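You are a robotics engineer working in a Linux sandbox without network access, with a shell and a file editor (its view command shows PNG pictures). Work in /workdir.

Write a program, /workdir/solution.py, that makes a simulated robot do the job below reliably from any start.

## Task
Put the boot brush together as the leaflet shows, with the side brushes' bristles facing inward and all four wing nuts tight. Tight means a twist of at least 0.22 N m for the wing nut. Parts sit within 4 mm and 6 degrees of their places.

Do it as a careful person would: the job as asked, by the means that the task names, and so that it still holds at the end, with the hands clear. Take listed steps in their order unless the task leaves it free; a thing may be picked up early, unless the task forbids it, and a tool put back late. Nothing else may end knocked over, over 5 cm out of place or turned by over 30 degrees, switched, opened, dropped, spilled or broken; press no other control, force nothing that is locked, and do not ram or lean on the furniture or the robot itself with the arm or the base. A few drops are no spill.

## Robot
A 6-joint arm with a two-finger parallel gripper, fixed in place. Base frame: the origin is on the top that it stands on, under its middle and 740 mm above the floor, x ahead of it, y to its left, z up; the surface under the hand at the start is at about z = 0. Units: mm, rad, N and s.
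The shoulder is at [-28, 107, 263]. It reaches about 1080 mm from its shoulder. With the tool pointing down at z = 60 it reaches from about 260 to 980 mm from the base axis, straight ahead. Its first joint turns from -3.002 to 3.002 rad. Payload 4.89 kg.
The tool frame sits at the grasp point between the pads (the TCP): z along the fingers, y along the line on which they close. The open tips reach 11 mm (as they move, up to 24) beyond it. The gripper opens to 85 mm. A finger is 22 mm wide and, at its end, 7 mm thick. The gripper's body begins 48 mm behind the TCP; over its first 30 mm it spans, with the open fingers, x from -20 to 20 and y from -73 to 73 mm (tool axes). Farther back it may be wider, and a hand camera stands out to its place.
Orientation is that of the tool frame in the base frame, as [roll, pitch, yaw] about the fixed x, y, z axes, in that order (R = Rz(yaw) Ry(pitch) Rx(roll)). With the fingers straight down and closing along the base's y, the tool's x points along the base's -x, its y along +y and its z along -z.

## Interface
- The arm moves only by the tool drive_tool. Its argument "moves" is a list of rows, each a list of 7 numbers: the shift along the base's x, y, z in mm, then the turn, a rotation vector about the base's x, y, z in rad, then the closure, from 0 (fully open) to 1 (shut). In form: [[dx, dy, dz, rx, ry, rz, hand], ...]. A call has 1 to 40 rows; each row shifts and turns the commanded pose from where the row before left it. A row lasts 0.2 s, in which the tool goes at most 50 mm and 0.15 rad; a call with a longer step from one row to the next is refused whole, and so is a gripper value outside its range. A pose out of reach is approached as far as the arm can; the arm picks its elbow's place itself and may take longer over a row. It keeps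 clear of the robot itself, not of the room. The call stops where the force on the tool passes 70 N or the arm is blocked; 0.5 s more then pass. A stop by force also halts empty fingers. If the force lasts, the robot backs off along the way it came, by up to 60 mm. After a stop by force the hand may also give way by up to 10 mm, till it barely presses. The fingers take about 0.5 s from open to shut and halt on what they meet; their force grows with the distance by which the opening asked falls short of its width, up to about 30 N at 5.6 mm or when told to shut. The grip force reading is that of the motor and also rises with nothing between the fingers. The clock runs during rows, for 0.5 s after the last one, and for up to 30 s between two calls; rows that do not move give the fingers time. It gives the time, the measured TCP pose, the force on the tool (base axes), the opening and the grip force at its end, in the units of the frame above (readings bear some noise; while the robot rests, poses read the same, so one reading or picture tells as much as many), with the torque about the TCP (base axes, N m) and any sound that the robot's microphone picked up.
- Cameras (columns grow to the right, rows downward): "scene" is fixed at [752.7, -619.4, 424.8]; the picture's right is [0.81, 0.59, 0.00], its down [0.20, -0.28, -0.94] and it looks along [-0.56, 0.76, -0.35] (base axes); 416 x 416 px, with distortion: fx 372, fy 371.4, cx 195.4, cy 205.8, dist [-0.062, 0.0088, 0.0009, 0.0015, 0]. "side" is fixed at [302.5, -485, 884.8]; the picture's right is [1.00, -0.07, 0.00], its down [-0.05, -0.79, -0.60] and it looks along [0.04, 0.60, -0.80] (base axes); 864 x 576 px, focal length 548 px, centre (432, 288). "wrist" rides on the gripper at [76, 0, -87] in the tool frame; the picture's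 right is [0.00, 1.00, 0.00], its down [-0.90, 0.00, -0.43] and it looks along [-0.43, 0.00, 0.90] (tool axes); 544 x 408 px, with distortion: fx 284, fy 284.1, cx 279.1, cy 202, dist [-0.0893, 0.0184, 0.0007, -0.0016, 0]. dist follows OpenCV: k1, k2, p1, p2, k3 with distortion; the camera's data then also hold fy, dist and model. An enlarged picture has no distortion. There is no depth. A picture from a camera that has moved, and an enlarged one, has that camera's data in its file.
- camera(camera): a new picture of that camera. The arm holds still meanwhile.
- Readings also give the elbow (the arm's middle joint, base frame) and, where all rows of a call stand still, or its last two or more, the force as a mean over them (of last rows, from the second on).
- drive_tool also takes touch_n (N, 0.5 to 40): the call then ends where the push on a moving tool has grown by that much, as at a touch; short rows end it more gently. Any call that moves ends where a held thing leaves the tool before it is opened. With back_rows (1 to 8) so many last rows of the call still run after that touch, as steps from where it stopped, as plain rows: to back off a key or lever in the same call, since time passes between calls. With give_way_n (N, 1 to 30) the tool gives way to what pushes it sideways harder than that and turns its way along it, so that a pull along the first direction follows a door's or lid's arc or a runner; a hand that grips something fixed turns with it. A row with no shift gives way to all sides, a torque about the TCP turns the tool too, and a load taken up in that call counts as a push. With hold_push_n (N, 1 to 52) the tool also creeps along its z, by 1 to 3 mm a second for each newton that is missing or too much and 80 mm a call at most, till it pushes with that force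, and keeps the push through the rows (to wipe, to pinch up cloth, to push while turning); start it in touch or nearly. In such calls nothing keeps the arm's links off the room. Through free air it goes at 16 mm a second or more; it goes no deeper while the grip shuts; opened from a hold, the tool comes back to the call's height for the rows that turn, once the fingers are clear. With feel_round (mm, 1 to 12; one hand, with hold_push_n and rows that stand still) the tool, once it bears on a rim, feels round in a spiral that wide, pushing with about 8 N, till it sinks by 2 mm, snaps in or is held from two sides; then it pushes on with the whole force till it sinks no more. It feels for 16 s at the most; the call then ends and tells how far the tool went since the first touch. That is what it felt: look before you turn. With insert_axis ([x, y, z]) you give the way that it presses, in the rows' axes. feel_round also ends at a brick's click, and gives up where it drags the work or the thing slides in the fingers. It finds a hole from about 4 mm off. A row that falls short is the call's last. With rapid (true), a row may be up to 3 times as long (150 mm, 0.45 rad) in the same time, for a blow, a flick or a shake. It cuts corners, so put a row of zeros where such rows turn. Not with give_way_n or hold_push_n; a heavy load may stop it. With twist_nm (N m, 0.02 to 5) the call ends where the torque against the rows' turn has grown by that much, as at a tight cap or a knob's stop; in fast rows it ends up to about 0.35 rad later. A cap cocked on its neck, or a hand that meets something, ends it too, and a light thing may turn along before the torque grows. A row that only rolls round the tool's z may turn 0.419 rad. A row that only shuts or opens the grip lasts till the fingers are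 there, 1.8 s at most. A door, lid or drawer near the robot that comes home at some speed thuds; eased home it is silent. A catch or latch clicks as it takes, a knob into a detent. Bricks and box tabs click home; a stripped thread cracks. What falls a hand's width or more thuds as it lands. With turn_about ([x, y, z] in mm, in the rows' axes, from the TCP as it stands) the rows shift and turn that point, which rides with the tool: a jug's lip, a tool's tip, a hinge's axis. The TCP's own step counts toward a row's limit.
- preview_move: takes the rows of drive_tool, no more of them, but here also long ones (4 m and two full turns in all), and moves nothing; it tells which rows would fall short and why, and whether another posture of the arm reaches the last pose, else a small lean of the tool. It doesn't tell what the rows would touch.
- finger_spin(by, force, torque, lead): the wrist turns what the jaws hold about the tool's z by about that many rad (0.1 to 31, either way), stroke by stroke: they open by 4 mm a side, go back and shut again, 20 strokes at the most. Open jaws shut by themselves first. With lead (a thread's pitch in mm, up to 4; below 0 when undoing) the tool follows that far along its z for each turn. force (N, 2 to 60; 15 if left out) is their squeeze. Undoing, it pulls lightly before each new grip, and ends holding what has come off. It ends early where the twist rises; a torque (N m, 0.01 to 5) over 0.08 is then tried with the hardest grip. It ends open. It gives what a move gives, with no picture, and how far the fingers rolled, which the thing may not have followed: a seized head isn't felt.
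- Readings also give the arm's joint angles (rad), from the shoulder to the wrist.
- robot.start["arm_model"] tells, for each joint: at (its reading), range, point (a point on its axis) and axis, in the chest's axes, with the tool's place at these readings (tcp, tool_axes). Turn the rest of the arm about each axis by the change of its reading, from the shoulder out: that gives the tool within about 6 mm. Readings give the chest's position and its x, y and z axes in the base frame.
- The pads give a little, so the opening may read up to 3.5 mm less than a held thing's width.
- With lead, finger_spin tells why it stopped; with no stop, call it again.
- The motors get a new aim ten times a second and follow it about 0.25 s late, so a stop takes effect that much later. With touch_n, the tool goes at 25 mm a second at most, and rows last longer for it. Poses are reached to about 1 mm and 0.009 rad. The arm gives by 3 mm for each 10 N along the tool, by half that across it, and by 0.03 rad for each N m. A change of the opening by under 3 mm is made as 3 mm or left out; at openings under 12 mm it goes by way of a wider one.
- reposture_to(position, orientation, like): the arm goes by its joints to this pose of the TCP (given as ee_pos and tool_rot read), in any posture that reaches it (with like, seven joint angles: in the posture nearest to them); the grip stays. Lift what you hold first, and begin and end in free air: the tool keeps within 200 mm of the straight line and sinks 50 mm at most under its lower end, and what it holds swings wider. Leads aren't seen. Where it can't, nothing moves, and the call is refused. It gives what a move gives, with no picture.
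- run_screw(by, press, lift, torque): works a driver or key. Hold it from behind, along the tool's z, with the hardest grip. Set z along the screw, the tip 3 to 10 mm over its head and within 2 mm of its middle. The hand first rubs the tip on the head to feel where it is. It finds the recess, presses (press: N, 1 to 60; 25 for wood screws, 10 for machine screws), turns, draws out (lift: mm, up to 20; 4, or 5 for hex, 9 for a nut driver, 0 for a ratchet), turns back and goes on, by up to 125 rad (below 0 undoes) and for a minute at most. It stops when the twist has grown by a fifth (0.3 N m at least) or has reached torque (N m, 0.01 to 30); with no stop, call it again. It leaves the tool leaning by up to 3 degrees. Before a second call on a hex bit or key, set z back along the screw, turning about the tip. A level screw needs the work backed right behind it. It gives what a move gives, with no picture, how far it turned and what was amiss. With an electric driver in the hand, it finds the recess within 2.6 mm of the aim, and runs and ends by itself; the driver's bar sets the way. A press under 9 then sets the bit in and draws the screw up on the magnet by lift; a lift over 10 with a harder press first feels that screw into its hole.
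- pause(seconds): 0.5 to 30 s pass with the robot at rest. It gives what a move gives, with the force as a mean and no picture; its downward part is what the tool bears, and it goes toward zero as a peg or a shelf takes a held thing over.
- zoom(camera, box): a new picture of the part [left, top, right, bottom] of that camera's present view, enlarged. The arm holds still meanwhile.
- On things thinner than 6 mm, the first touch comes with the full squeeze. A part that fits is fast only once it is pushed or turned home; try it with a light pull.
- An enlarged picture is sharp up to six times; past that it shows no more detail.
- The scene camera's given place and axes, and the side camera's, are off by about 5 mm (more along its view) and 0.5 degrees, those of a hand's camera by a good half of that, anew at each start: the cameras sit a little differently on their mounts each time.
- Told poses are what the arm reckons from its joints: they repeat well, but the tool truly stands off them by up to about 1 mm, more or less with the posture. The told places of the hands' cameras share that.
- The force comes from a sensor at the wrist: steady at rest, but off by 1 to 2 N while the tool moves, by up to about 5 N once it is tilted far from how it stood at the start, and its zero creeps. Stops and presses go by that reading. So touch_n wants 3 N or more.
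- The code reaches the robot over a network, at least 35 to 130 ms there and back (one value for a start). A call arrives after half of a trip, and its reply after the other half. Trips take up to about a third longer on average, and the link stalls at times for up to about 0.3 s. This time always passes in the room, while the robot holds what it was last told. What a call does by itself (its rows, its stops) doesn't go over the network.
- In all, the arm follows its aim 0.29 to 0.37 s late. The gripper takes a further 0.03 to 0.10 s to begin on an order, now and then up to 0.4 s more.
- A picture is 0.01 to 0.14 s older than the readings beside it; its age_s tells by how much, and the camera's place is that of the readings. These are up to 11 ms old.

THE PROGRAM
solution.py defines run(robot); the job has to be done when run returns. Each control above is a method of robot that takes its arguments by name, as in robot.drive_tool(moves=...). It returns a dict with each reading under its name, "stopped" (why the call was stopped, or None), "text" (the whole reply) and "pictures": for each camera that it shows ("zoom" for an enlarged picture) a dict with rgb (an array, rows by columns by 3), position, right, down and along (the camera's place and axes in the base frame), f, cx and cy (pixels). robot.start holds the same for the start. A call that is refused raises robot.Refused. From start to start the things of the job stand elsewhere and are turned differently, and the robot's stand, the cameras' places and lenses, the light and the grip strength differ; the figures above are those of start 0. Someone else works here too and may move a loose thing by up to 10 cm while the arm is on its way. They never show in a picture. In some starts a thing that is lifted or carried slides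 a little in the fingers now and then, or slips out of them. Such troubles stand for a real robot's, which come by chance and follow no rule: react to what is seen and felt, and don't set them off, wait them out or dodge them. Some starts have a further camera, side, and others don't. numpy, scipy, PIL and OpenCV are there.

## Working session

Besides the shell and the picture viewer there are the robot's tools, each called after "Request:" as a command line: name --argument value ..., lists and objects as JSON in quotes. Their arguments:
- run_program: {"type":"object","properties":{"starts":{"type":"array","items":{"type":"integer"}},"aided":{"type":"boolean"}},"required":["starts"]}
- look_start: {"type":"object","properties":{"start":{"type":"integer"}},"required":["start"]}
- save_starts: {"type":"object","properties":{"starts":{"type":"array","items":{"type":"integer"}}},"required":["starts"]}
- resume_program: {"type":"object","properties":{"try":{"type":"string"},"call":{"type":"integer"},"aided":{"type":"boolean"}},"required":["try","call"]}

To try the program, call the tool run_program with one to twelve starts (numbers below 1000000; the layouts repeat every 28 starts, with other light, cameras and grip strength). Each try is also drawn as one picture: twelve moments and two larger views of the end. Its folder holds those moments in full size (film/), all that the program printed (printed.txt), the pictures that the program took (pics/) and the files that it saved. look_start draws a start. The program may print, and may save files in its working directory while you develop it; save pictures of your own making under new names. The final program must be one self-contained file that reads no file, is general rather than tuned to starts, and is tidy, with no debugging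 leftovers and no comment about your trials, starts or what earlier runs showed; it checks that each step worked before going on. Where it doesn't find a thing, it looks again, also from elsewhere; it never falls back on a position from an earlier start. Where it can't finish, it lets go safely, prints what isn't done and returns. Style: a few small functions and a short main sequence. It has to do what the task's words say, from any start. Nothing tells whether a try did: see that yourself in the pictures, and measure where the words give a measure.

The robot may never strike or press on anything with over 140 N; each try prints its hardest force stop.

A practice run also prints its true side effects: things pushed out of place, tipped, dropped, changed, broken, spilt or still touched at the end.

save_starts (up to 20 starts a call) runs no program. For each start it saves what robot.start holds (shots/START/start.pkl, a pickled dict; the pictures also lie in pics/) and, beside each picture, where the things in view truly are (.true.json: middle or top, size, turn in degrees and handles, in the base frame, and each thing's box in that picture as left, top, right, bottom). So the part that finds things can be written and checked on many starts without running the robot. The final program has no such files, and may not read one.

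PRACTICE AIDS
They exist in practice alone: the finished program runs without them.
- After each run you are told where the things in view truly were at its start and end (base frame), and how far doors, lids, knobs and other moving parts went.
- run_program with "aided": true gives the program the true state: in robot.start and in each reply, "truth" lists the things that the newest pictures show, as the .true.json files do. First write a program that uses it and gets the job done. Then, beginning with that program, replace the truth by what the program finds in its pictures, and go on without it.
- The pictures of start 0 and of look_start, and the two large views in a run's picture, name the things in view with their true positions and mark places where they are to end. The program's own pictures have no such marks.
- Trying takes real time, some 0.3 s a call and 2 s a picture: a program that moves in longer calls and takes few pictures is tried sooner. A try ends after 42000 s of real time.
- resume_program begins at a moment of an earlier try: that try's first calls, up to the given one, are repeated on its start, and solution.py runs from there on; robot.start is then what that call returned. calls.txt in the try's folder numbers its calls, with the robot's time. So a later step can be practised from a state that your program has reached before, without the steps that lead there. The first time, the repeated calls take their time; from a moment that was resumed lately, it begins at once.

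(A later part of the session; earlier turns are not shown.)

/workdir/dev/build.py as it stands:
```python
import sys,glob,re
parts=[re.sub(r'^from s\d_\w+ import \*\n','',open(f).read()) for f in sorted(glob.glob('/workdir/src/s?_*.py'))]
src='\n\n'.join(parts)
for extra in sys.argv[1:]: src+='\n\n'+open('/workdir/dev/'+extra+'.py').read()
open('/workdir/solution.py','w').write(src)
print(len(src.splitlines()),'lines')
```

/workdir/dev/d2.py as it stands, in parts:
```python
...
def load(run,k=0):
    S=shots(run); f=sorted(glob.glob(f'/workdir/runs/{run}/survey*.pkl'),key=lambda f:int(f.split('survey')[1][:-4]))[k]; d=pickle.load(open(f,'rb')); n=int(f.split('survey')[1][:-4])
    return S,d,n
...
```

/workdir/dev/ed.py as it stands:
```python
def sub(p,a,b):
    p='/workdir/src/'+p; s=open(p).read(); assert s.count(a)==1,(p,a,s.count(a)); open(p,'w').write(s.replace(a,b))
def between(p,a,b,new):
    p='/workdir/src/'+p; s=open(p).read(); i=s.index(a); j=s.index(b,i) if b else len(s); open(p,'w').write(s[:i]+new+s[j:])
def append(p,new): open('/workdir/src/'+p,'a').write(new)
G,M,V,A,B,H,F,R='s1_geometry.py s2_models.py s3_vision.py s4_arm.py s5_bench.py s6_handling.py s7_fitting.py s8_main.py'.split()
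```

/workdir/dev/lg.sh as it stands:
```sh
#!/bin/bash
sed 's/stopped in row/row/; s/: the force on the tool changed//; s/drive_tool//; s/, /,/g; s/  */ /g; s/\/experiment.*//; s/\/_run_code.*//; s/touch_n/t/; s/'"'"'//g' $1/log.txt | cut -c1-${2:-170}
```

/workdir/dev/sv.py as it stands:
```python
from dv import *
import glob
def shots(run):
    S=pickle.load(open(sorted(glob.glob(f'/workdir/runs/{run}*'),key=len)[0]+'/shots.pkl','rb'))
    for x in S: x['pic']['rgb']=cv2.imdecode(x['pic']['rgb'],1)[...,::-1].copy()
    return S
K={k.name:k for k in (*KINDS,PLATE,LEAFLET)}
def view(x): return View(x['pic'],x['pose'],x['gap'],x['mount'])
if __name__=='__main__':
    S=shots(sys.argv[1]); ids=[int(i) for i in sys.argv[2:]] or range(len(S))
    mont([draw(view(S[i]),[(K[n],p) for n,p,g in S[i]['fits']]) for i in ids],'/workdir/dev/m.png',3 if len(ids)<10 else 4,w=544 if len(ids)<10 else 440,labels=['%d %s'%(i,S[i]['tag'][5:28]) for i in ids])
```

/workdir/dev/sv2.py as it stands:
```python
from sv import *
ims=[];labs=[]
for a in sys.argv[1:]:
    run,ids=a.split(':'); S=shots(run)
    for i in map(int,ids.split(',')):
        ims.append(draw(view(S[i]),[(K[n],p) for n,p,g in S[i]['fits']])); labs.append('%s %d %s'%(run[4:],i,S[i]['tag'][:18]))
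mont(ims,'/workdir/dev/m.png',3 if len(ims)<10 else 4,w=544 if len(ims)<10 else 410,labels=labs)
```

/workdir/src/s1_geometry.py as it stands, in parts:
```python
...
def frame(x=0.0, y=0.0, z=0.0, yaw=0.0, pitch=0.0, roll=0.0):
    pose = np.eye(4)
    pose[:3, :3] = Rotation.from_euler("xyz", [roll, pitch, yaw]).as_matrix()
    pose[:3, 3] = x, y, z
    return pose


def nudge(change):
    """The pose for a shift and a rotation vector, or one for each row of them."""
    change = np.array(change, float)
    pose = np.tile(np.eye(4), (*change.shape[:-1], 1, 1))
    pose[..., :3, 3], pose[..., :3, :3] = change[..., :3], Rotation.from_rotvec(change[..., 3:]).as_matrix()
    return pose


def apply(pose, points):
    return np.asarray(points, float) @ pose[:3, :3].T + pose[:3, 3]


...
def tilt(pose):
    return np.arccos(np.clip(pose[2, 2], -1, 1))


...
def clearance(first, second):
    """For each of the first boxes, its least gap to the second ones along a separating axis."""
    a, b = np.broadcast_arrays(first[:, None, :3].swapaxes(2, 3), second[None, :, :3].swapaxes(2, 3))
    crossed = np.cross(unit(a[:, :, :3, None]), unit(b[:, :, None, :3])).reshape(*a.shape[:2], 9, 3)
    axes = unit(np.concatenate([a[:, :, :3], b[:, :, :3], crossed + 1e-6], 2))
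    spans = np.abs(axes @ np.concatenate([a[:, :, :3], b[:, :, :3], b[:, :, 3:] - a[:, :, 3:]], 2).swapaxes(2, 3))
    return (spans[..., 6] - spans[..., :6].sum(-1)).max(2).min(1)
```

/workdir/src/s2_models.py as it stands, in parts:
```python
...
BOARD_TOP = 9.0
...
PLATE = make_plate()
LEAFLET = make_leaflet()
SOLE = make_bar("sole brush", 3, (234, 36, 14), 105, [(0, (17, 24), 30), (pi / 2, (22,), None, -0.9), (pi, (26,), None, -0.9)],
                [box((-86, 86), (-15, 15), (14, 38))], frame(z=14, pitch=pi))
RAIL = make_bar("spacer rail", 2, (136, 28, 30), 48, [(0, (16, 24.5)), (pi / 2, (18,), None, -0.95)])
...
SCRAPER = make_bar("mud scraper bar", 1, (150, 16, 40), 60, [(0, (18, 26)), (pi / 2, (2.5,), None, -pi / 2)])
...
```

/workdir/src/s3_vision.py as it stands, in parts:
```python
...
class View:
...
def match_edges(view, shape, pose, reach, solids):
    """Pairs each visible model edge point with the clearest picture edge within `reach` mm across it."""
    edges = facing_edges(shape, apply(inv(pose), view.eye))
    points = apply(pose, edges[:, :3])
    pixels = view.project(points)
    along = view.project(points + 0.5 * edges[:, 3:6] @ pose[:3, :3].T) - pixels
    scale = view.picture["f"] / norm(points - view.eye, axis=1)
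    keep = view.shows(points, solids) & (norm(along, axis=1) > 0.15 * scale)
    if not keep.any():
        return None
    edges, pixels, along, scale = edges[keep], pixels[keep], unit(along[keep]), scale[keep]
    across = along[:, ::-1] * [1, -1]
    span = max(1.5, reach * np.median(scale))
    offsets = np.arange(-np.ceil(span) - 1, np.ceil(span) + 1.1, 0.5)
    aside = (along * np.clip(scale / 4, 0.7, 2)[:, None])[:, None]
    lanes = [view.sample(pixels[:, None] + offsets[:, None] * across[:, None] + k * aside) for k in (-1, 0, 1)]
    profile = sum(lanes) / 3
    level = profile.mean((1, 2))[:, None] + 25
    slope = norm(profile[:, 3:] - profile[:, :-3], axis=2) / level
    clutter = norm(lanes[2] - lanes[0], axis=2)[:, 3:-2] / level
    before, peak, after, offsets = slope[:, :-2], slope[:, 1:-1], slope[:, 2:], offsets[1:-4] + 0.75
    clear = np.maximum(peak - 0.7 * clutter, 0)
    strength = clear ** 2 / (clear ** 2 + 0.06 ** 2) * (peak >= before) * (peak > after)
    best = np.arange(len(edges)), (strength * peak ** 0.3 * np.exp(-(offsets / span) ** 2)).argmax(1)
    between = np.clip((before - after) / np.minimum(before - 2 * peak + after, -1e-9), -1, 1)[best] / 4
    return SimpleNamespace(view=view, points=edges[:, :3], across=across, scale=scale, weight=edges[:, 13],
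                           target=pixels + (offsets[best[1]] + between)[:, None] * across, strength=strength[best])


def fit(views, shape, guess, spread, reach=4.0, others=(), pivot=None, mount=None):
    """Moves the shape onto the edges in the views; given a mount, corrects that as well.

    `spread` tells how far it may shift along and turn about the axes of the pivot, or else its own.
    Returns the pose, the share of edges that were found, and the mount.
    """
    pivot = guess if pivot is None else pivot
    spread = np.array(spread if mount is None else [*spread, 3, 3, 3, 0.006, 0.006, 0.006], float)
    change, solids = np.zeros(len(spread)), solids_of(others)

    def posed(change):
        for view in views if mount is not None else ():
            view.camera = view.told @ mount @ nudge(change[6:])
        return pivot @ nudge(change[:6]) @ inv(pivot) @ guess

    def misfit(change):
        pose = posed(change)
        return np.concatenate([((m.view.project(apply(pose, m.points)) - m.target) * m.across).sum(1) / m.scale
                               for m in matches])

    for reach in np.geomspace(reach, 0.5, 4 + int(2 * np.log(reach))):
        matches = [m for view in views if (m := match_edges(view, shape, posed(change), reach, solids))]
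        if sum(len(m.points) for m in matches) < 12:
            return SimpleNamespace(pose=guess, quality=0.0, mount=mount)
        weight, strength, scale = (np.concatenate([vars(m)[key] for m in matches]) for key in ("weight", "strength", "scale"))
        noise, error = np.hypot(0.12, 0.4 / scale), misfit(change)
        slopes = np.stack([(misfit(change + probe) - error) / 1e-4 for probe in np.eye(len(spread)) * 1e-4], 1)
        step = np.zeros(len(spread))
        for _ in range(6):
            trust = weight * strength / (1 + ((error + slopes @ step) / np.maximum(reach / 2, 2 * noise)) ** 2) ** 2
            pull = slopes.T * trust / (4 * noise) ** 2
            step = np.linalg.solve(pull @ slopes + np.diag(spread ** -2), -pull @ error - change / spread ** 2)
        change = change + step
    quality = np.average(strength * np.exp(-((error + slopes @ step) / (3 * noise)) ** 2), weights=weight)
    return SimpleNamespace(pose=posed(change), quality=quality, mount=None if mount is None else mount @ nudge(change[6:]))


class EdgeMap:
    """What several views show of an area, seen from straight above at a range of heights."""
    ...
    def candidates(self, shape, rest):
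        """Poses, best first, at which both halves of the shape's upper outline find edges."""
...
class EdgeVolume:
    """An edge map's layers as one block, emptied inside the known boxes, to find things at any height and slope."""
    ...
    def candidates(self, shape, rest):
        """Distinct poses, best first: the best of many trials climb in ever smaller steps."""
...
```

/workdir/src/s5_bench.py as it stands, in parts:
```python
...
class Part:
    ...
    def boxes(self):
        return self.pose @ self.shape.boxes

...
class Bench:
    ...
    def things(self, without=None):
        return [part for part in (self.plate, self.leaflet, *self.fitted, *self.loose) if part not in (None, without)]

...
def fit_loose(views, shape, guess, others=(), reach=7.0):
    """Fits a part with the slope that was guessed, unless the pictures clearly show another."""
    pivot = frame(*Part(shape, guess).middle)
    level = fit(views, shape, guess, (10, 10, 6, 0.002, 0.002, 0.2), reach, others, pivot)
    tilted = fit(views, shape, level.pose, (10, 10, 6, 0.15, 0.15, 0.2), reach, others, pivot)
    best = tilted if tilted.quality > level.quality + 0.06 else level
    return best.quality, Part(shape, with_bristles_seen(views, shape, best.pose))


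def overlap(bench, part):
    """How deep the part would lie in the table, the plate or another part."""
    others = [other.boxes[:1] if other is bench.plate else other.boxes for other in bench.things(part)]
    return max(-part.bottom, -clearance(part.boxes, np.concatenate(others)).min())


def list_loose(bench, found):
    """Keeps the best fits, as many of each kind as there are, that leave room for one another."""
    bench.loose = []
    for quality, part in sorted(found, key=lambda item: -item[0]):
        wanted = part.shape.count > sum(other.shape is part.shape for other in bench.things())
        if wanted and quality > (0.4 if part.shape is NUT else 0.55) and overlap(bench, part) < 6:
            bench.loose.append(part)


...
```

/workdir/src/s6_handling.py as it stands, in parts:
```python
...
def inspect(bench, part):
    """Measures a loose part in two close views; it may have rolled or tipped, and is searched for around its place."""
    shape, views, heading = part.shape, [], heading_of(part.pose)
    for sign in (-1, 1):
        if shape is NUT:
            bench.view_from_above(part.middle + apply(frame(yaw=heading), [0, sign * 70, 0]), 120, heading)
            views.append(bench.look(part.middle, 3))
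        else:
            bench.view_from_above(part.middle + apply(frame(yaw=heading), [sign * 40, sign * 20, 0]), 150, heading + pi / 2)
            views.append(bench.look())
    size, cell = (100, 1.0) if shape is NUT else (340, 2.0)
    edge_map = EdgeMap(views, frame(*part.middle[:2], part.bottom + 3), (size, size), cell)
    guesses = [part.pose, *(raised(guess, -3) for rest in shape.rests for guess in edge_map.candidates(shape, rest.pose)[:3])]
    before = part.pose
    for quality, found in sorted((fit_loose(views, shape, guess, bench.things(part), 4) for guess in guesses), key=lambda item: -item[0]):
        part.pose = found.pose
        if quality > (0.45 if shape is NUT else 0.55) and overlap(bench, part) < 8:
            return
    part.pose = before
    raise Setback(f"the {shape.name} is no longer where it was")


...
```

```bash
cd /workdir/dev; python3 - <<'E'
from ed import *
sub(V,"return SimpleNamespace(pose=guess, quality=0.0, mount=mount)","return SimpleNamespace(pose=guess, quality=0.0, sightings=0.0, mount=mount)")
sub(V,"    return SimpleNamespace(pose=posed(change), quality=quality, mount=None if mount is None else mount @ nudge(change[6:]))","""    return SimpleNamespace(pose=posed(change), quality=quality, sightings=sum(m.share for m in matches),
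                           mount=None if mount is None else mount @ nudge(change[6:]))""")
sub(V,"Returns the pose, the share of edges that were found, and the mount.","Returns the pose, the share of edges that were found, how many whole sights of it the views make, and the mount.")
sub(V,"scale=scale, weight=edges[:, 13],","scale=scale, weight=edges[:, 13], share=keep.mean(),")
E
cat > d3.py <<'E'
from d2 import *
S,d,n=load('018_start8',1); views=[view(x) for x in S[n:n+13]]
vol=EdgeVolume(EdgeMap(views,d['plate']@frame(0,-100,-9),(960,720),2.5),np.concatenate([d['plate']@PLATE.boxes,d['leaflet']@LEAFLET.boxes]))
for sh in (SOLE,RAIL,SCRAPER):
    res=[(k,i,*fit_loose(views,sh,g,(),4)) for k,r in enumerate(sh.rests) for i,g in enumerate(vol.candidates(sh,r.pose)[:15])]
    for k,i,q,p in sorted(res,key=lambda r:-r[2])[:11]: print(sh.name,k,i,'%.2f'%q,apply(inv(d['plate']),p.middle).round(),'bottom %.0f tilt %.0f seen %.1f'%(p.bottom,np.degrees(tilt(p.pose)),fit(views,sh,p.pose,[1e-3]*6,1).sightings))
E
python3 d3.py
```

```text
sole brush 0 8 0.83 [425.  72.  72.] bottom 50 tilt 115 seen 1.5
sole brush 2 2 0.79 [ 310. -229.   13.] bottom -2 tilt 4 seen 4.0
sole brush 0 2 0.78 [ 310. -229.   12.] bottom -6 tilt 5 seen 4.0
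sole brush 2 1 0.78 [-245. -162.   17.] bottom 9 tilt 0 seen 4.7
sole brush 0 0 0.77 [  -0. -148.   16.] bottom 8 tilt 1 seen 7.1
sole brush 0 1 0.76 [-245. -162.   16.] bottom 9 tilt 0 seen 4.7
sole brush 2 0 0.76 [  -0. -148.   16.] bottom 8 tilt 1 seen 7.1
sole brush 0 3 0.75 [348.  98. 116.] bottom 105 tilt 105 seen 2.3
sole brush 1 5 0.72 [-347.  -19.  123.] bottom 112 tilt 106 seen 1.9
sole brush 0 4 0.67 [-380.   15.   73.] bottom 59 tilt 75 seen 3.1
sole brush 1 7 0.58 [377.  26.  84.] bottom 71 tilt 75 seen 3.6
spacer rail 0 0 0.86 [-190.   30.   15.] bottom 8 tilt 1 seen 6.7
spacer rail 0 1 0.85 [192.  21.  15.] bottom 8 tilt 1 seen 7.5
spacer rail 0 4 0.75 [-350.   30.   -3.] bottom -10 tilt 1 seen 6.7
spacer rail 0 13 0.71 [347.  35. 127.] bottom 111 tilt 75 seen 2.7
spacer rail 0 5 0.70 [325. -21.  -3.] bottom -11 tilt 2 seen 7.7
spacer rail 0 3 0.69 [300.  91.  29.] bottom 20 tilt 8 seen 5.4
spacer rail 0 2 0.67 [-283.   30.   29.] bottom 20 tilt 10 seen 6.1
spacer rail 0 8 0.63 [ 156. -379.   72.] bottom 58 tilt 72 seen 1.3
spacer rail 1 10 0.56 [-258. -165.   14.] bottom 1 tilt 103 seen 3.8
spacer rail 1 6 0.53 [-231. -164.   17.] bottom 7 tilt 79 seen 3.7
spacer rail 1 3 0.52 [305.  91.  30.] bottom 25 tilt 90 seen 5.3
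mud scraper bar 0 0 0.84 [270. -89.  20.] bottom 8 tilt 2 seen 5.8
mud scraper bar 0 10 0.69 [-290. -176.  -10.] bottom -12 tilt 84 seen 3.8
mud scraper bar 0 9 0.68 [-263. -167.   -7.] bottom -10 tilt 89 seen 3.9
mud scraper bar 0 11 0.63 [-247. -155.   58.] bottom 56 tilt 88 seen 3.6
mud scraper bar 1 3 0.57 [ -41. -149.    9.] bottom 7 tilt 89 seen 7.4
mud scraper bar 0 12 0.55 [-339.   50.  136.] bottom 133 tilt 81 seen 2.5
mud scraper bar 0 5 0.53 [-342.  136.  128.] bottom 121 tilt 78 seen 2.2
mud scraper bar 1 5 0.51 [ 312. -223.   16.] bottom 3 tilt 123 seen 3.8
mud scraper bar 0 1 0.49 [340.  96. 131.] bottom 128 tilt 80 seen 3.0
mud scraper bar 0 3 0.48 [-348. -178.  102.] bottom 97 tilt 82 seen 1.7
mud scraper bar 0 4 0.46 [-361. -168.   54.] bottom 50 tilt 81 seen 2.3
```

```bash
cd /workdir/dev; python3 - <<'E'
from ed import *
sub(B,"return best.quality, Part(","return best.quality * min(1, best.sightings / 1.2), Part(")
between(B,'def overlap','def list_loose','''def could_lie_so(bench, part):
    """Whether the part touches the table, the plate or another part, without lying deep in any."""
    others = [other.boxes[:1] if other is bench.plate else other.boxes for other in bench.things(part) if other is not bench.leaflet]
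    gap = clearance(part.boxes, np.concatenate(others)).min()
    return min(gap, part.bottom) > -7 and min(gap, part.bottom - BOARD_TOP) < 10


''')
sub(B,"overlap(bench, part) < 6","could_lie_so(bench, part)")
sub(H,"overlap(bench, part) < 8","could_lie_so(bench, part)")
E
cd ..; python3 dev/build.py hook
```

```text
1326 lines
```

Request:
run_program --starts '[8,17]'

```text
start 8: the program ran to its end; ended at 1772 s after 1137 calls; force stops 0; side effects: none; picture: runs/019_start8/film.png
truly, at the start (base frame, mm): mud scraper bar middle [456.0, -25.0, 29.0], turned -45.0 degrees; sole brush middle [224.0, 125.0, 28.0], turned -45.0 degrees; sole brush middle [41.0, 288.0, 28.0], turned -45.0 degrees; sole brush middle [386.0, -151.0, 26.0], turned 48.0 degrees; spacer rail middle [216.0, 385.0, 24.0], turned -45.0 degrees; side brush middle [159.0, 442.0, 32.0], turned -45.0 degrees; top bar middle [103.0, 499.0, 15.0], turned -45.0 degrees; spacer rail middle [479.0, 109.0, 24.0], turned 129.0 degrees; side brush middle [597.0, 92.0, 32.0], turned 131.0 degrees; top bar middle [544.0, -15.0, 15.0], turned -150.0 degrees; wing nut middle [32.0, 430.0, 18.0], turned -18.0 degrees; wing nut middle [-68.0, 296.0, 9.0], turned 79.0 degrees; wing nut middle [100.0, 350.0, 18.0], turned -178.0 degrees; wing nut middle [163.0, 310.0, 18.0], turned -51.0 degrees
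truly, at the end (base frame, mm): mud scraper bar middle [456.0, -25.0, 29.0], turned -45.0 degrees; sole brush middle [341.0, 240.0, 36.0], turned -50.0 degrees; sole brush middle [378.0, 271.0, 36.0], turned -50.0 degrees; sole brush middle [304.0, 209.0, 36.0], turned -50.0 degrees; spacer rail middle [273.0, 319.0, 46.0], turned -50.0 degrees; side brush middle [283.0, 308.0, 83.0], turned -50.0 degrees; top bar middle [273.0, 320.0, 112.0], turned -50.0 degrees; spacer rail middle [410.0, 160.0, 46.0], turned 130.0 degrees; side brush middle [400.0, 172.0, 84.0], turned 130.0 degrees; top bar middle [410.0, 160.0, 112.0], turned 130.0 degrees; wing nut middle [247.0, 421.0, 19.0], turned 93.0 degrees; wing nut middle [-68.0, 296.0, 9.0], turned 79.0 degrees; wing nut middle [310.0, 351.0, 128.0], turned -79.0 degrees; wing nut middle [237.0, 289.0, 128.0], turned -143.0 degrees; boot brush plate middle [330.0, 230.0, 67.0], turned -50.0 degrees; boot brush leaflet middle [503.0, 395.0, 133.0], turned -45.0 degrees
Setback: the wing nut is not on its seat
Setback: the fingers missed the wing nut's hub
Setback: the wing nut is not on its seat
Setback: the wing nut is not on its seat
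Setback: the wing nut is not on its seat
Setback: the wing nut has slid in the fingers
Setback: the wing nut is not on its seat
Not done; still to be fitted: wing nut, wing nut, wing nut, mud scraper bar.
real 2873 s, cpu 509 s, sim 1772 s, 194 pictures

start 17: the program ran to its end; ended at 2231 s after 1338 calls; force stops 0; side effects: none; picture: runs/019_start17/film.png
truly, at the start (base frame, mm): mud scraper bar middle [607.0, -200.0, 29.0], turned 116.0 degrees; sole brush middle [366.0, -16.0, 28.0], turned -45.0 degrees; sole brush middle [182.0, 147.0, 28.0], turned -45.0 degrees; sole brush middle [443.0, -270.0, 24.0], turned 89.0 degrees; spacer rail middle [357.0, 244.0, 24.0], turned -45.0 degrees; side brush middle [300.0, 301.0, 32.0], turned -45.0 degrees; top bar middle [244.0, 357.0, 15.0], turned -45.0 degrees; spacer rail middle [626.0, -25.0, 24.0], turned -45.0 degrees; side brush middle [683.0, -82.0, 32.0], turned 135.0 degrees; top bar middle [739.0, -138.0, 15.0], turned -45.0 degrees; wing nut middle [160.0, 293.0, 18.0], turned -16.0 degrees; wing nut middle [84.0, 168.0, 9.0], turned 169.0 degrees; wing nut middle [224.0, 248.0, 18.0], turned -52.0 degrees; wing nut middle [285.0, 147.0, 18.0], turned -106.0 degrees; boot brush leaflet middle [654.0, 235.0, 133.0], turned -44.0 degrees; boot brush plate middle [470.0, 88.0, 67.0], turned -45.0 degrees
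truly, at the end (base frame, mm): mud scraper bar middle [608.0, -200.0, 29.0], turned 116.0 degrees; sole brush middle [447.0, 65.0, 36.0], turned -45.0 degrees; sole brush middle [481.0, 99.0, 36.0], turned 135.0 degrees; sole brush middle [515.0, 133.0, 36.0], turned -45.0 degrees; spacer rail middle [406.0, 173.0, 46.0], turned -45.0 degrees; side brush middle [417.0, 164.0, 83.0], turned -45.0 degrees; top bar middle [407.0, 174.0, 112.0], turned -45.0 degrees; spacer rail middle [556.0, 25.0, 46.0], turned -45.0 degrees; side brush middle [546.0, 36.0, 83.0], turned 135.0 degrees; top bar middle [557.0, 26.0, 112.0], turned -45.0 degrees; wing nut middle [522.0, -9.0, 128.0], turned 163.0 degrees; wing nut middle [84.0, 168.0, 9.0], turned 169.0 degrees; wing nut middle [441.0, 208.0, 128.0], turned 2.0 degrees; wing nut middle [373.0, 140.0, 128.0], turned 9.0 degrees; blue work board middle [442.0, 60.0, 5.0], turned -45.0 degrees; boot brush plate middle [471.0, 89.0, 67.0], turned -45.0 degrees
Setback: a move ended early (stopped in row 6: the held thing left the tool; the commanded pose is now the measured one)
Setback: the wing nut is not on its seat
Setback: a move ended early (stopped in row 7: the held thing left the tool; the commanded pose is now the measured one)
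Setback: the wing nut is not on its seat
Setback: no wing nut can be taken
Setback: no wing nut can be taken
Setback: no wing nut can be taken
Setback: no wing nut can be taken
Setback: no wing nut can be taken
Setback: no wing nut can be taken
Setback: no wing nut can be taken
Not done; still to be fitted: wing nut, mud scraper bar.
real 3672 s, cpu 842 s, sim 2231 s, 248 pictures
```

```bash
cd /workdir; dev/lg.sh runs/019_start8 175 | awk '/FITTED top bar/{c++} c>=2' | grep -v "preview\|fit plate\|measure_hold\|free_hand" | head -90
```

```text
 511.3 FITTED top bar call 330 real 668
 526.6 INSPECT wing(-171,-60,-0.6|-5|89) shots 60
 537.7 fit wing nut [62] q 0.67 d [-0.01 -0. 0.02 -0.04 0.13 0.01] [pick_up,rearrange]
 543.8 #345 {t: 5} -> [165.0,308.1,36.4] F [0.1,1.0,0.0] M [-0.13,0.01,0.0] gap 36.6 pick_up/rearrange/rearrange/take/fit_nut/do_step/<lambda>/pe
 553.5 #352 {t: 4} -> row 15 [195.7,378.9,34.4] F [0.0,0.9,0.0] M [-0.07,-0.03,0.0] gap 17.8 set_down/rearrange/rearrange/take/fit_nut/do_step/<lambda>/p
 557.9 #355 {t: 15} -> [195.3,378.7,59.7] F [-0.7,0.4,-1.0] M [-0.06,-0.1,-0.01] gap 22.9 let_go/set_down/rearrange/rearrange/take/fit_nut/do_step/<la
 558.8 REARRANGE wing(-171,-60,-0.6|-5|89) True gap 17.8 -> wing(-200,16,0.0|0|89)
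 562.9 INSPECT wing(-200,10,-0.7|0|89) shots 63
 568.7 fit wing nut [65] q 0.61 d [ 0.35 0.09 0.1 0.17 -0.64 -0.01] [pick_up,rearrange]
 573.0 #369 {t: 5} -> [198.1,373.2,37.1] F [0.1,-0.4,-0.2] M [0.06,0.04,0.01] gap 36.6 pick_up/rearrange/rearrange/take/fit_nut/do_step/<lambda>/pe
 582.7 #377 {t: 4} -> row 10 [199.8,373.2,53.5] F [-0.2,-0.1,1.5] M [-0.05,-0.12,0.03] gap 16.6 set_down/rearrange/rearrange/take/fit_nut/do_step/<lambda>/p
 587.0 #380 {t: 15} -> [199.9,373.1,78.8] F [-0.6,-0.2,-0.6] M [0.03,-0.04,-0.02] gap 21.8 let_go/set_down/rearrange/rearrange/take/fit_nut/do_step/<la
 588.0 REARRANGE wing(-200,10,-0.7|0|89) True gap 16.6 -> wing(-200,16,0.0|0|90)
 592.1 INSPECT wing(-203,-4,-0.2|16|129) shots 66
 605.0 fit wing nut [68] q 0.69 d [ 0.41 -0.11 -0.13 -0.01 -0.19 0.16] [pick_up,rearrange]
 609.3 #394 {t: 5} -> [182.0,368.2,31.5] F [-0.1,0.2,0.9] M [-0.05,0.02,-0.04] gap 57.4 pick_up/rearrange/rearrange/take/fit_nut/do_step/<lambda>/pe
 626.8 #402 {t: 4} -> row 15 [157.2,398.1,31.0] F [-0.1,0.0,1.8] M [-0.07,0.23,-0.12] gap 41.4 set_down/rearrange/rearrange/take/fit_nut/do_step/<lambda>/p
 631.1 #405 {t: 15} -> [157.2,397.4,56.1] F [0.1,-0.3,1.5] M [-0.06,0.22,-0.1] gap 46.6 let_go/set_down/rearrange/rearrange/take/fit_nut/do_step/<la
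 632.1 REARRANGE wing(-203,-4,-0.2|16|129) True gap 41.4 -> wing(-240,5,0.0|179|62)
 639.6 INSPECT wing(-243,16,-0.2|178|90) shots 69
 647.5 fit wing nut [71] q 0.70 d [ 0.1 0.04 0.15 0.04 -0.1 0. ] [pick_up,rearrange]
 652.9 #420 {t: 5} -> [172.4,419.0,32.5] F [0.6,1.0,0.3] M [-0.13,0.08,-0.03] gap 57.7 pick_up/rearrange/rearrange/take/fit_nut/do_step/<lambda>/pe
 665.6 #427 {t: 4} -> row 15 [153.8,393.0,36.9] F [1.0,0.3,1.5] M [-0.13,0.32,-0.07] gap 20.4 set_down/rearrange/rearrange/take/fit_nut/do_step/<lambda>/p
 669.9 #430 {t: 15} -> [153.4,392.4,62.3] F [-0.2,-0.1,0.8] M [-0.03,0.18,-0.15] gap 33.3 let_go/set_down/rearrange/rearrange/take/fit_nut/do_step/<la
 670.9 REARRANGE wing(-243,16,-0.2|178|90) True gap 28.1 -> wing(-240,8,0.0|169|24)
 679.4 INSPECT wing(-245,8,-1.0|80|0) shots 72
 691.6 fit wing nut [74] q 0.75 d [ 0.08 -0.47 0. 0. 0. 0.64] [pick_up,take]
 696.8 #445 {t: 5} -> [162.0,407.6,35.5] F [0.0,0.6,-0.4] M [-0.09,0.01,-0.01] gap 33.3 pick_up/take/fit_nut/do_step/<lambda>/persist/assemble/_run_
 710.5 fit stud [76] q 0.55 d [ 0.41 0.21 0. -0. 0. -0. ] [measure_stud,start_thread]
 715.0 #464 {t: 5} -> row 3 [230.8,280.7,151.8] F [-0.3,0.1,0.4] M [-0.04,-0.04,-0.02] gap 16.6 start_thread/fit_nut/do_step/<lambda>/persist/assemble/_run_
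 721.9 #465 {twist_nm: 0.25} -> [231.4,280.5,150.9] F [3.2,2.0,0.0] M [-0.06,-0.03,0.02] gap 16.6 start_thread/fit_nut/do_step/<lambda>/persist/assemble/_run_
 723.0 #466 {t: 5} -> row 2 [231.5,280.5,150.9] F [0.1,1.6,-0.5] M [-0.12,-0.06,-0.05] gap 16.6 start_thread/fit_nut/do_step/<lambda>/persist/assemble/_run_
 815.3 #519 {twist_nm: 0.18} -> row 9: the torque grew by the amount [230.9,281.0,145.9] F [-0.1,0.7,-0.6] M [-0.09,0.01,-0.2] gap 15.9 roll/run_down/fit_nut/do_step/<lambda>/
 821.2 #524 {} -> [231.0,281.2,145.9] F [0.3,0.3,-0.4] M [-0.17,0.01,0.44] gap 16.3 roll/tighten/fit_nut/do_step/<lambda>/persist/assemble/_run_
 822.4 #525 {} -> [231.0,281.2,145.9] F [-0.3,-0.3,0.7] M [-0.13,-0.06,0.45] gap 16.3 roll/tighten/fit_nut/do_step/<lambda>/persist/assemble/_run_
 823.6 #526 {} -> [231.0,281.2,145.9] F [-0.6,-0.9,0.1] M [0.2,-0.25,0.49] gap 16.3 roll/tighten/fit_nut/do_step/<lambda>/persist/assemble/_run_
 826.7 fit wing nut [77] q 0.47 d [ 0.78 0.23 0.38 -0.01 1.37 -0.36] [confirm,fit_nut]
 826.7 FITTED wing nut call 530 real 1219
 831.7 INSPECT wing(-245,-76,-0.8|-133|89) shots 78
 852.4 fit wing nut [80] q 0.71 d [-0.15 0.05 -0.41 0.15 0.47 -0. ] [pick_up,rearrange]
 856.7 #549 {t: 5} -> [104.1,353.8,34.1] F [-0.4,1.7,1.4] M [-0.22,-0.07,0.05] gap 57.4 pick_up/rearrange/rearrange/take/fit_nut/do_step/<lambda>/pe
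 873.1 #555 {t: 4} -> row 15 [114.0,379.7,32.1] F [2.3,4.6,0.5] M [-0.28,0.12,-0.6] gap 15.9 set_down/rearrange/rearrange/take/fit_nut/do_step/<lambda>/p
 877.4 #558 {t: 15} -> [114.0,379.4,57.7] F [2.5,3.7,-0.9] M [-0.29,0.09,-0.59] gap 20.7 let_go/set_down/rearrange/rearrange/take/fit_nut/do_step/<la
 878.4 REARRANGE wing(-245,-76,-0.8|-133|89) True gap 15.9 -> wing(-241,-45,0.0|99|23)
 885.1 INSPECT wing(-255,-46,-0.8|160|0) shots 81
 891.7 fit wing nut [83] q 0.71 d [0.19 0.13 0. 0. 0. 0.22] [pick_up,take]
 896.0 #572 {t: 5} -> [115.5,378.4,37.1] F [-0.2,-0.1,0.1] M [0.01,-0.02,-0.02] gap 32.9 pick_up/take/fit_nut/do_step/<lambda>/persist/assemble/_run_
 905.2 fit stud [85] q 0.59 d [ 0.06 -0.28 0. -0. -0. -0. ] [measure_stud,start_thread]
 913.7 #589 {t: 5} -> row 3 [299.3,349.0,151.7] F [-0.4,1.1,0.0] M [-0.12,-0.05,-0.01] gap 16.6 start_thread/fit_nut/do_step/<lambda>/persist/assemble/_run_
 920.6 #590 {twist_nm: 0.25} -> [299.1,348.9,150.8] F [0.7,-3.1,0.1] M [-0.21,-0.04,0.01] gap 16.6 start_thread/fit_nut/do_step/<lambda>/persist/assemble/_run_
 921.7 #591 {t: 5} -> row 2 [299.1,348.9,150.8] F [-0.2,0.1,-1.0] M [-0.07,-0.03,-0.02] gap 16.6 start_thread/fit_nut/do_step/<lambda>/persist/assemble/_run_
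1022.3 #652 {twist_nm: 0.18} -> row 11: the torque grew by the amount [298.6,349.2,145.8] F [0.3,-0.2,0.3] M [0.01,0.05,-0.24] gap 16.3 roll/run_down/fit_nut/do_step/<lambda>/
1028.2 #657 {} -> [298.3,348.9,145.7] F [0.5,0.0,-0.6] M [-0.02,0.07,0.49] gap 16.3 roll/tighten/fit_nut/do_step/<lambda>/persist/assemble/_run_
1029.3 #658 {} -> [298.2,348.9,145.7] F [-0.7,0.7,0.9] M [-0.35,0.05,0.49] gap 16.3 roll/tighten/fit_nut/do_step/<lambda>/persist/assemble/_run_
1032.5 fit wing nut [86] q 0.43 d [ 0.89 -0.52 -1.34 -0.01 1.15 -0.21] [confirm,fit_nut]
1032.5 SETBACK the wing nut is not on its seat confirm/fit_nut/do_step/<lambda>/persist/assemble
1072.5 SURVEY shots 87 cpu 56 wing(-349,-64,-0.2|27|90) wing(-328,-233,-9.3|125|84) wing(-326,-230,9.1|127|109)
1108.0 INSPECT wing(-349,-64,-0.5|27|90) shots 100
1116.4 fit wing nut [102] q 0.70 d [ 0.16 0.05 0.04 0.44 -1.51 -0. ] [pick_up,rearrange]
1121.6 #718 {t: 5} -> [35.1,425.1,34.5] F [-0.9,-0.6,0.2] M [0.07,-0.09,-0.05] gap 57.4 pick_up/rearrange/rearrange/take/fit_nut/do_step/<lambda>/pe
1136.3 #727 {t: 4} -> row 15 [54.7,437.2,34.7] F [1.3,4.1,0.0] M [-0.23,0.09,-0.52] gap 20.4 set_down/rearrange/rearrange/take/fit_nut/do_step/<lambda>/p
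1140.6 #730 {t: 15} -> [54.7,437.5,60.3] F [1.4,4.4,-0.4] M [-0.31,0.05,-0.54] gap 33.3 let_go/set_down/rearrange/rearrange/take/fit_nut/do_step/<la
1141.6 REARRANGE wing(-349,-64,-0.5|27|90) True gap 27.8 -> wing(-321,-45,0.0|82|23)
1148.7 INSPECT wing(-330,-50,-0.5|-146|0) shots 103
1157.0 fit wing nut [105] q 0.77 d [-0.11 -0.08 0. -0.01 -0. 0.12] [pick_up,take]
1161.3 #744 {t: 5} -> [58.5,426.6,37.7] F [0.7,0.6,0.1] M [-0.08,0.11,-0.01] gap 33.3 pick_up/take/fit_nut/do_step/<lambda>/persist/assemble/_run_
1175.8 fit stud [107] q 0.61 d [-0.3 -0.72 0. 0. -0. 0. ] [measure_stud,start_thread]
1179.0 #762 {t: 5} -> row 2 [299.1,349.0,157.5] F [0.5,0.6,1.1] M [-0.02,-0.01,-0.02] gap 16.6 start_thread/fit_nut/do_step/<lambda>/persist/assemble/_run_
1180.7 #763 {twist_nm: 0.25} -> row 5: the torque grew by the amount [298.7,348.7,157.5] F [-0.3,0.3,0.3] M [-0.02,-0.06,0.0] gap 16.6 start_thread/fit_nut/do_step/<lambda>/pe
1181.9 #764 {t: 5} -> [298.6,348.7,162.9] F [0.3,0.4,-0.4] M [-0.05,0.07,-0.02] gap 16.6 start_thread/fit_nut/do_step/<lambda>/persist/assemble/_run_
1186.2 fit stud [109] q 0.57 d [-0.05 -0.46 0. 0. -0. 0. ] [measure_stud,start_thread]
1194.5 #778 {t: 5} -> row 3 [297.2,347.9,153.4] F [0.1,2.0,3.0] M [-0.1,0.0,-0.01] gap 16.6 start_thread/fit_nut/do_step/<lambda>/persist/assemble/_run_
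1196.4 #779 {twist_nm: 0.25} -> row 7: the torque grew by the amount [297.0,348.2,153.5] F [0.5,0.0,1.9] M [0.0,-0.01,0.0] gap 16.6 start_thread/fit_nut/do_step/<lambda>/persi
1197.5 #780 {t: 5} -> [297.0,348.1,158.0] F [-0.2,0.0,-0.4] M [0.0,-0.01,-0.03] gap 16.6 start_thread/fit_nut/do_step/<lambda>/persist/assemble/_run_
1202.1 fit stud [111] q 0.41 d [-0.16 -0.28 0. -0. -0. -0. ] [measure_stud,start_thread]
1210.3 #794 {t: 5} -> row 3 [300.6,349.5,153.3] F [0.4,-0.1,2.0] M [0.03,0.06,-0.03] gap 16.6 start_thread/fit_nut/do_step/<lambda>/persist/assemble/_run_
1217.1 #795 {twist_nm: 0.25} -> [295.0,350.7,157.4] F [-6.3,-4.1,14.6] M [-0.2,0.12,-0.08] gap 8.5 start_thread/fit_nut/do_step/<lambda>/persist/assemble/_run_
1218.7 #796 {t: 5} -> row 2 [295.3,350.1,161.3] F [-2.5,-1.1,8.3] M [-0.02,-0.03,-0.03] gap 0.0 start_thread/fit_nut/do_step/<lambda>/persist/assemble/_run_
1226.6 SETBACK the fingers missed the wing nuts hub run_down/fit_nut/do_step/<lambda>/persist/assemble
1269.1 SURVEY shots 112 cpu 58 wing(-308,-261,-8.3|130|87) wing(-105,63,107.7|-28|0) wing(-216,-16,7.7|23|0)
1306.2 INSPECT wing(-105,63,108.0|151|0) shots 125
1320.0 #854 {t: 5} -> [310.6,352.0,144.9] F [-0.8,0.6,0.6] M [-0.08,-0.1,-0.01] gap 32.9 fit_nut/do_step/<lambda>/persist/assemble
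1324.6 #858 {twist_nm: 0.18} -> row 4: the torque grew by the amount [310.5,351.1,144.1] F [0.0,0.2,0.1] M [-0.04,-0.03,0.11] gap 16.3 roll/run_down/fit_nut/do_step/<lambda>/p
1325.8 #859 {} -> [310.5,351.1,144.1] F [0.4,0.6,0.4] M [-0.24,0.03,0.88] gap 16.6 roll/tighten/fit_nut/do_step/<lambda>/persist/assemble/_run_
1326.9 #860 {} -> [310.4,351.6,144.0] F [-0.3,1.2,0.7] M [-0.01,-0.05,1.08] gap 18.9 roll/tighten/fit_nut/do_step/<lambda>/persist/assemble/_run_
1330.0 fit wing nut [127] q 0.41 d [-0.63 -0.01 0.47 -0.02 -0.9 0.19] [confirm,fit_nut]
1330.0 SETBACK the wing nut is not on its seat confirm/fit_nut/do_step/<lambda>/persist/assemble
1369.9 SURVEY shots 128 cpu 58 wing(-308,-261,-7.9|130|88) wing(-105,63,107.8|-28|0) wing(-216,-16,7.9|33|0)
1406.8 INSPECT wing(-105,63,108.7|151|0) shots 141
1420.7 #917 {t: 5} -> [310.5,349.8,149.7] F [0.0,-0.1,0.2] M [0.01,0.02,-0.03] gap 32.9 fit_nut/do_step/<lambda>/persist/assemble
```

```bash
cd /workdir; sed -i 's/sed '"'"'s\/stopped in row/sed '"'"'s\/\\\/do_step.*\/\/; s\/\\\/fit_nut.*\/\/; s\/rearrange\\\/rearrange.*\/rearrange\/; s\/stopped in row/' dev/lg.sh; cat dev/lg.sh; dev/lg.sh runs/019_start17 150 | grep "SETBACK\|SURVEY\|REARR\|INSPECT wing\|left the\|confirm\|FITTED" | tail -n +8 | head -70; cd dev; python3 sv2.py 019_start8:77,86,127,87,97,98
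```

```text
#!/bin/bash
sed 's/\/do_step.*//; s/\/fit_nut.*//; s/rearrange\/rearrange.*/rearrange/; s/stopped in row/row/; s/: the force on the tool changed//; s/drive_tool//; s/, /,/g; s/  */ /g; s/\/experiment.*//; s/\/_run_code.*//; s/touch_n/t/; s/'"'"'//g' $1/log.txt | cut -c1-${2:-170}
 303.4 FITTED sole brush call 173 real 441
 364.1 REARRANGE sole(30,-154,1.5|5|97) True gap 37.6 -> sole(80,-150,0.0|-179|38)
 419.7 fit sole brush [48] q 0.63 d [ 0.13 -0.67 1.08 0.06 0.31 -0.12] [confirm,fit_bar]
 419.7 FITTED sole brush call 245 real 581
 464.1 fit spacer rail [53] q 0.64 d [-0.47 0.14 -1.34 -0.02 -0.41 -0.19] [confirm,fit_bar]
 464.1 FITTED spacer rail call 278 real 630
 503.1 fit spacer rail [58] q 0.67 d [-0.28 -0.65 -0.43 0.11 -0.38 0.25] [confirm,fit_bar]
 503.1 FITTED spacer rail call 307 real 685
 543.3 fit side brush [63] q 0.72 d [-0.48 0.68 0.37 -0.21 0.2 -0.06] [confirm,fit_bar]
 543.3 FITTED side brush call 338 real 749
 591.0 fit side brush [68] q 0.72 d [ 0.25 0.2 2.27 -0.14 -0.88 0.12] [confirm,fit_bar]
 591.0 FITTED side brush call 371 real 811
 633.3 fit top bar [73] q 0.70 d [-0.41 -0.13 0.07 -0. -0.33 -0.13] [confirm,fit_bar]
 633.3 FITTED top bar call 408 real 863
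 673.4 fit top bar [78] q 0.64 d [-0.23 -0.43 1.69 0.01 -0.76 0.26] [confirm,fit_bar]
 673.4 FITTED top bar call 443 real 919
 684.3 INSPECT wing(-173,-87,-1.0|-61|89) shots 79
 718.0 REARRANGE wing(-173,-87,-1.0|-61|89) True gap 28.1 -> wing(-202,-45,0.0|100|24)
 724.1 INSPECT wing(-206,-54,-1.0|137|0) shots 82
 867.1 fit wing nut [87] q 0.41 d [ 0.3 -0.81 0.36 0.11 0.58 0.09] [confirm,fit_nut]
 867.1 SETBACK the wing nut is not on its seat confirm
 912.5 SURVEY shots 88 cpu 60 wing(-285,-60,-0.5|-7|90) wing(-363,-72,-0.8|28|92) wing(-105,-33,107.8|56|4) wing(-329,-217,-10.7|-145|80)
 946.9 INSPECT wing(-105,-33,108.3|56|0) shots 101
 964.9 fit wing nut [103] q 0.46 d [-0.41 0.51 0.24 -0.12 -1.03 -0.09] [confirm,fit_nut]
 964.9 FITTED wing nut call 630 real 1487
 977.2 INSPECT wing(-285,-60,-0.7|-6|89) shots 104
1016.6 REARRANGE wing(-285,-60,-0.7|-6|89) True gap 28.1 -> wing(-282,-45,0.0|79|24)
1027.8 INSPECT wing(-287,-36,-0.3|-134|0) shots 107
1042.9 #674 {} -> row 7: the held thing left the tool; [284.1,272.0,123.6] F [-0.2,0.1,-0.7] M [-0.04,0.0,0.0] gap 0.0 go/line_up
1042.9 SETBACK a move ended early (row 7: the held thing left the tool; the commanded pose is now the measured one) go/line_up
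1095.8 SURVEY shots 110 cpu 60 wing(-363,-72,-1.4|28|91) wing(-273,-16,-1.4|53|0) wing(-329,-217,-9.6|-145|89)
1130.2 INSPECT wing(-273,-15,-0.9|53|0) shots 123
1284.4 fit wing nut [128] q 0.36 d [ 0.68 -0.69 -0.51 0.11 0.25 0.47] [confirm,fit_nut]
1284.4 SETBACK the wing nut is not on its seat confirm
1330.0 SURVEY shots 129 cpu 57 wing(-105,63,107.7|-126|3) wing(-363,-72,-1.1|28|90) wing(-329,-217,-7.1|-146|88)
1377.2 INSPECT wing(-105,63,107.3|-126|3) shots 142
1401.8 fit wing nut [144] q 0.46 d [ 0.32 -0.66 0.27 0.09 1.07 -0.34] [confirm,fit_nut]
1401.8 FITTED wing nut call 892 real 2270
1413.4 INSPECT wing(-329,-218,-9.2|-146|90) shots 145
1413.4 REARRANGE wing(-329,-218,-9.2|-146|90) False gap None -> wing(-329,-218,-9.2|-146|90)
1423.4 INSPECT wing(-363,-72,-0.4|29|89) shots 147
1470.9 REARRANGE wing(-363,-72,-0.4|29|89) True gap 27.5 -> wing(-318,12,0.0|126|23)
1478.7 INSPECT wing(-329,10,-1.0|98|0) shots 150
1635.2 fit wing nut [155] q 0.49 d [ 0.34 -0.67 -0.74 0.04 0.85 -0.42] [confirm,fit_nut]
1635.2 FITTED wing nut call 1038 real 2697
1645.6 INSPECT wing(-329,-218,-9.9|-145|90) shots 156
1645.6 REARRANGE wing(-329,-218,-9.9|-145|90) False gap None -> wing(-329,-218,-9.9|-145|90)
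1645.6 SETBACK no wing nut can be taken take
1708.2 SURVEY shots 158 cpu 74 wing(-329,-217,-9.3|-145|89)
1747.6 INSPECT wing(-329,-218,-9.0|-146|90) shots 171
1747.6 REARRANGE wing(-329,-218,-9.0|-146|90) False gap None -> wing(-329,-218,-9.0|-146|90)
1747.6 SETBACK no wing nut can be taken take
1802.9 SURVEY shots 173 cpu 73 wing(-329,-217,-8.2|-145|90)
1842.1 INSPECT wing(-329,-217,-9.2|-146|89) shots 186
1842.1 REARRANGE wing(-329,-217,-9.2|-146|89) False gap None -> wing(-329,-217,-9.2|-146|89)
1842.1 SETBACK no wing nut can be taken take
1897.1 SURVEY shots 188 cpu 72 wing(-329,-217,-8.4|-145|87)
1936.4 INSPECT wing(-329,-218,-9.8|-146|89) shots 201
1936.4 REARRANGE wing(-329,-218,-9.8|-146|89) False gap None -> wing(-329,-218,-9.8|-146|89)
1936.4 SETBACK no wing nut can be taken take
1991.5 SURVEY shots 203 cpu 73 wing(-329,-217,-11.0|-147|85)
2030.8 INSPECT wing(-329,-217,-8.3|-146|90) shots 216
2030.8 REARRANGE wing(-329,-217,-8.3|-146|90) False gap None -> wing(-329,-217,-8.3|-146|90)
2030.8 SETBACK no wing nut can be taken take
2085.8 SURVEY shots 218 cpu 73 wing(-328,-217,-6.1|-145|97)
2125.0 INSPECT wing(-329,-218,-9.7|-146|90) shots 231
2125.0 REARRANGE wing(-329,-218,-9.7|-146|90) False gap None -> wing(-329,-218,-9.7|-146|90)
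2125.0 SETBACK no wing nut can be taken take
2180.3 SURVEY shots 233 cpu 72 wing(-329,-217,-9.1|-146|84)
2219.5 INSPECT wing(-329,-218,-8.8|-146|89) shots 246
```

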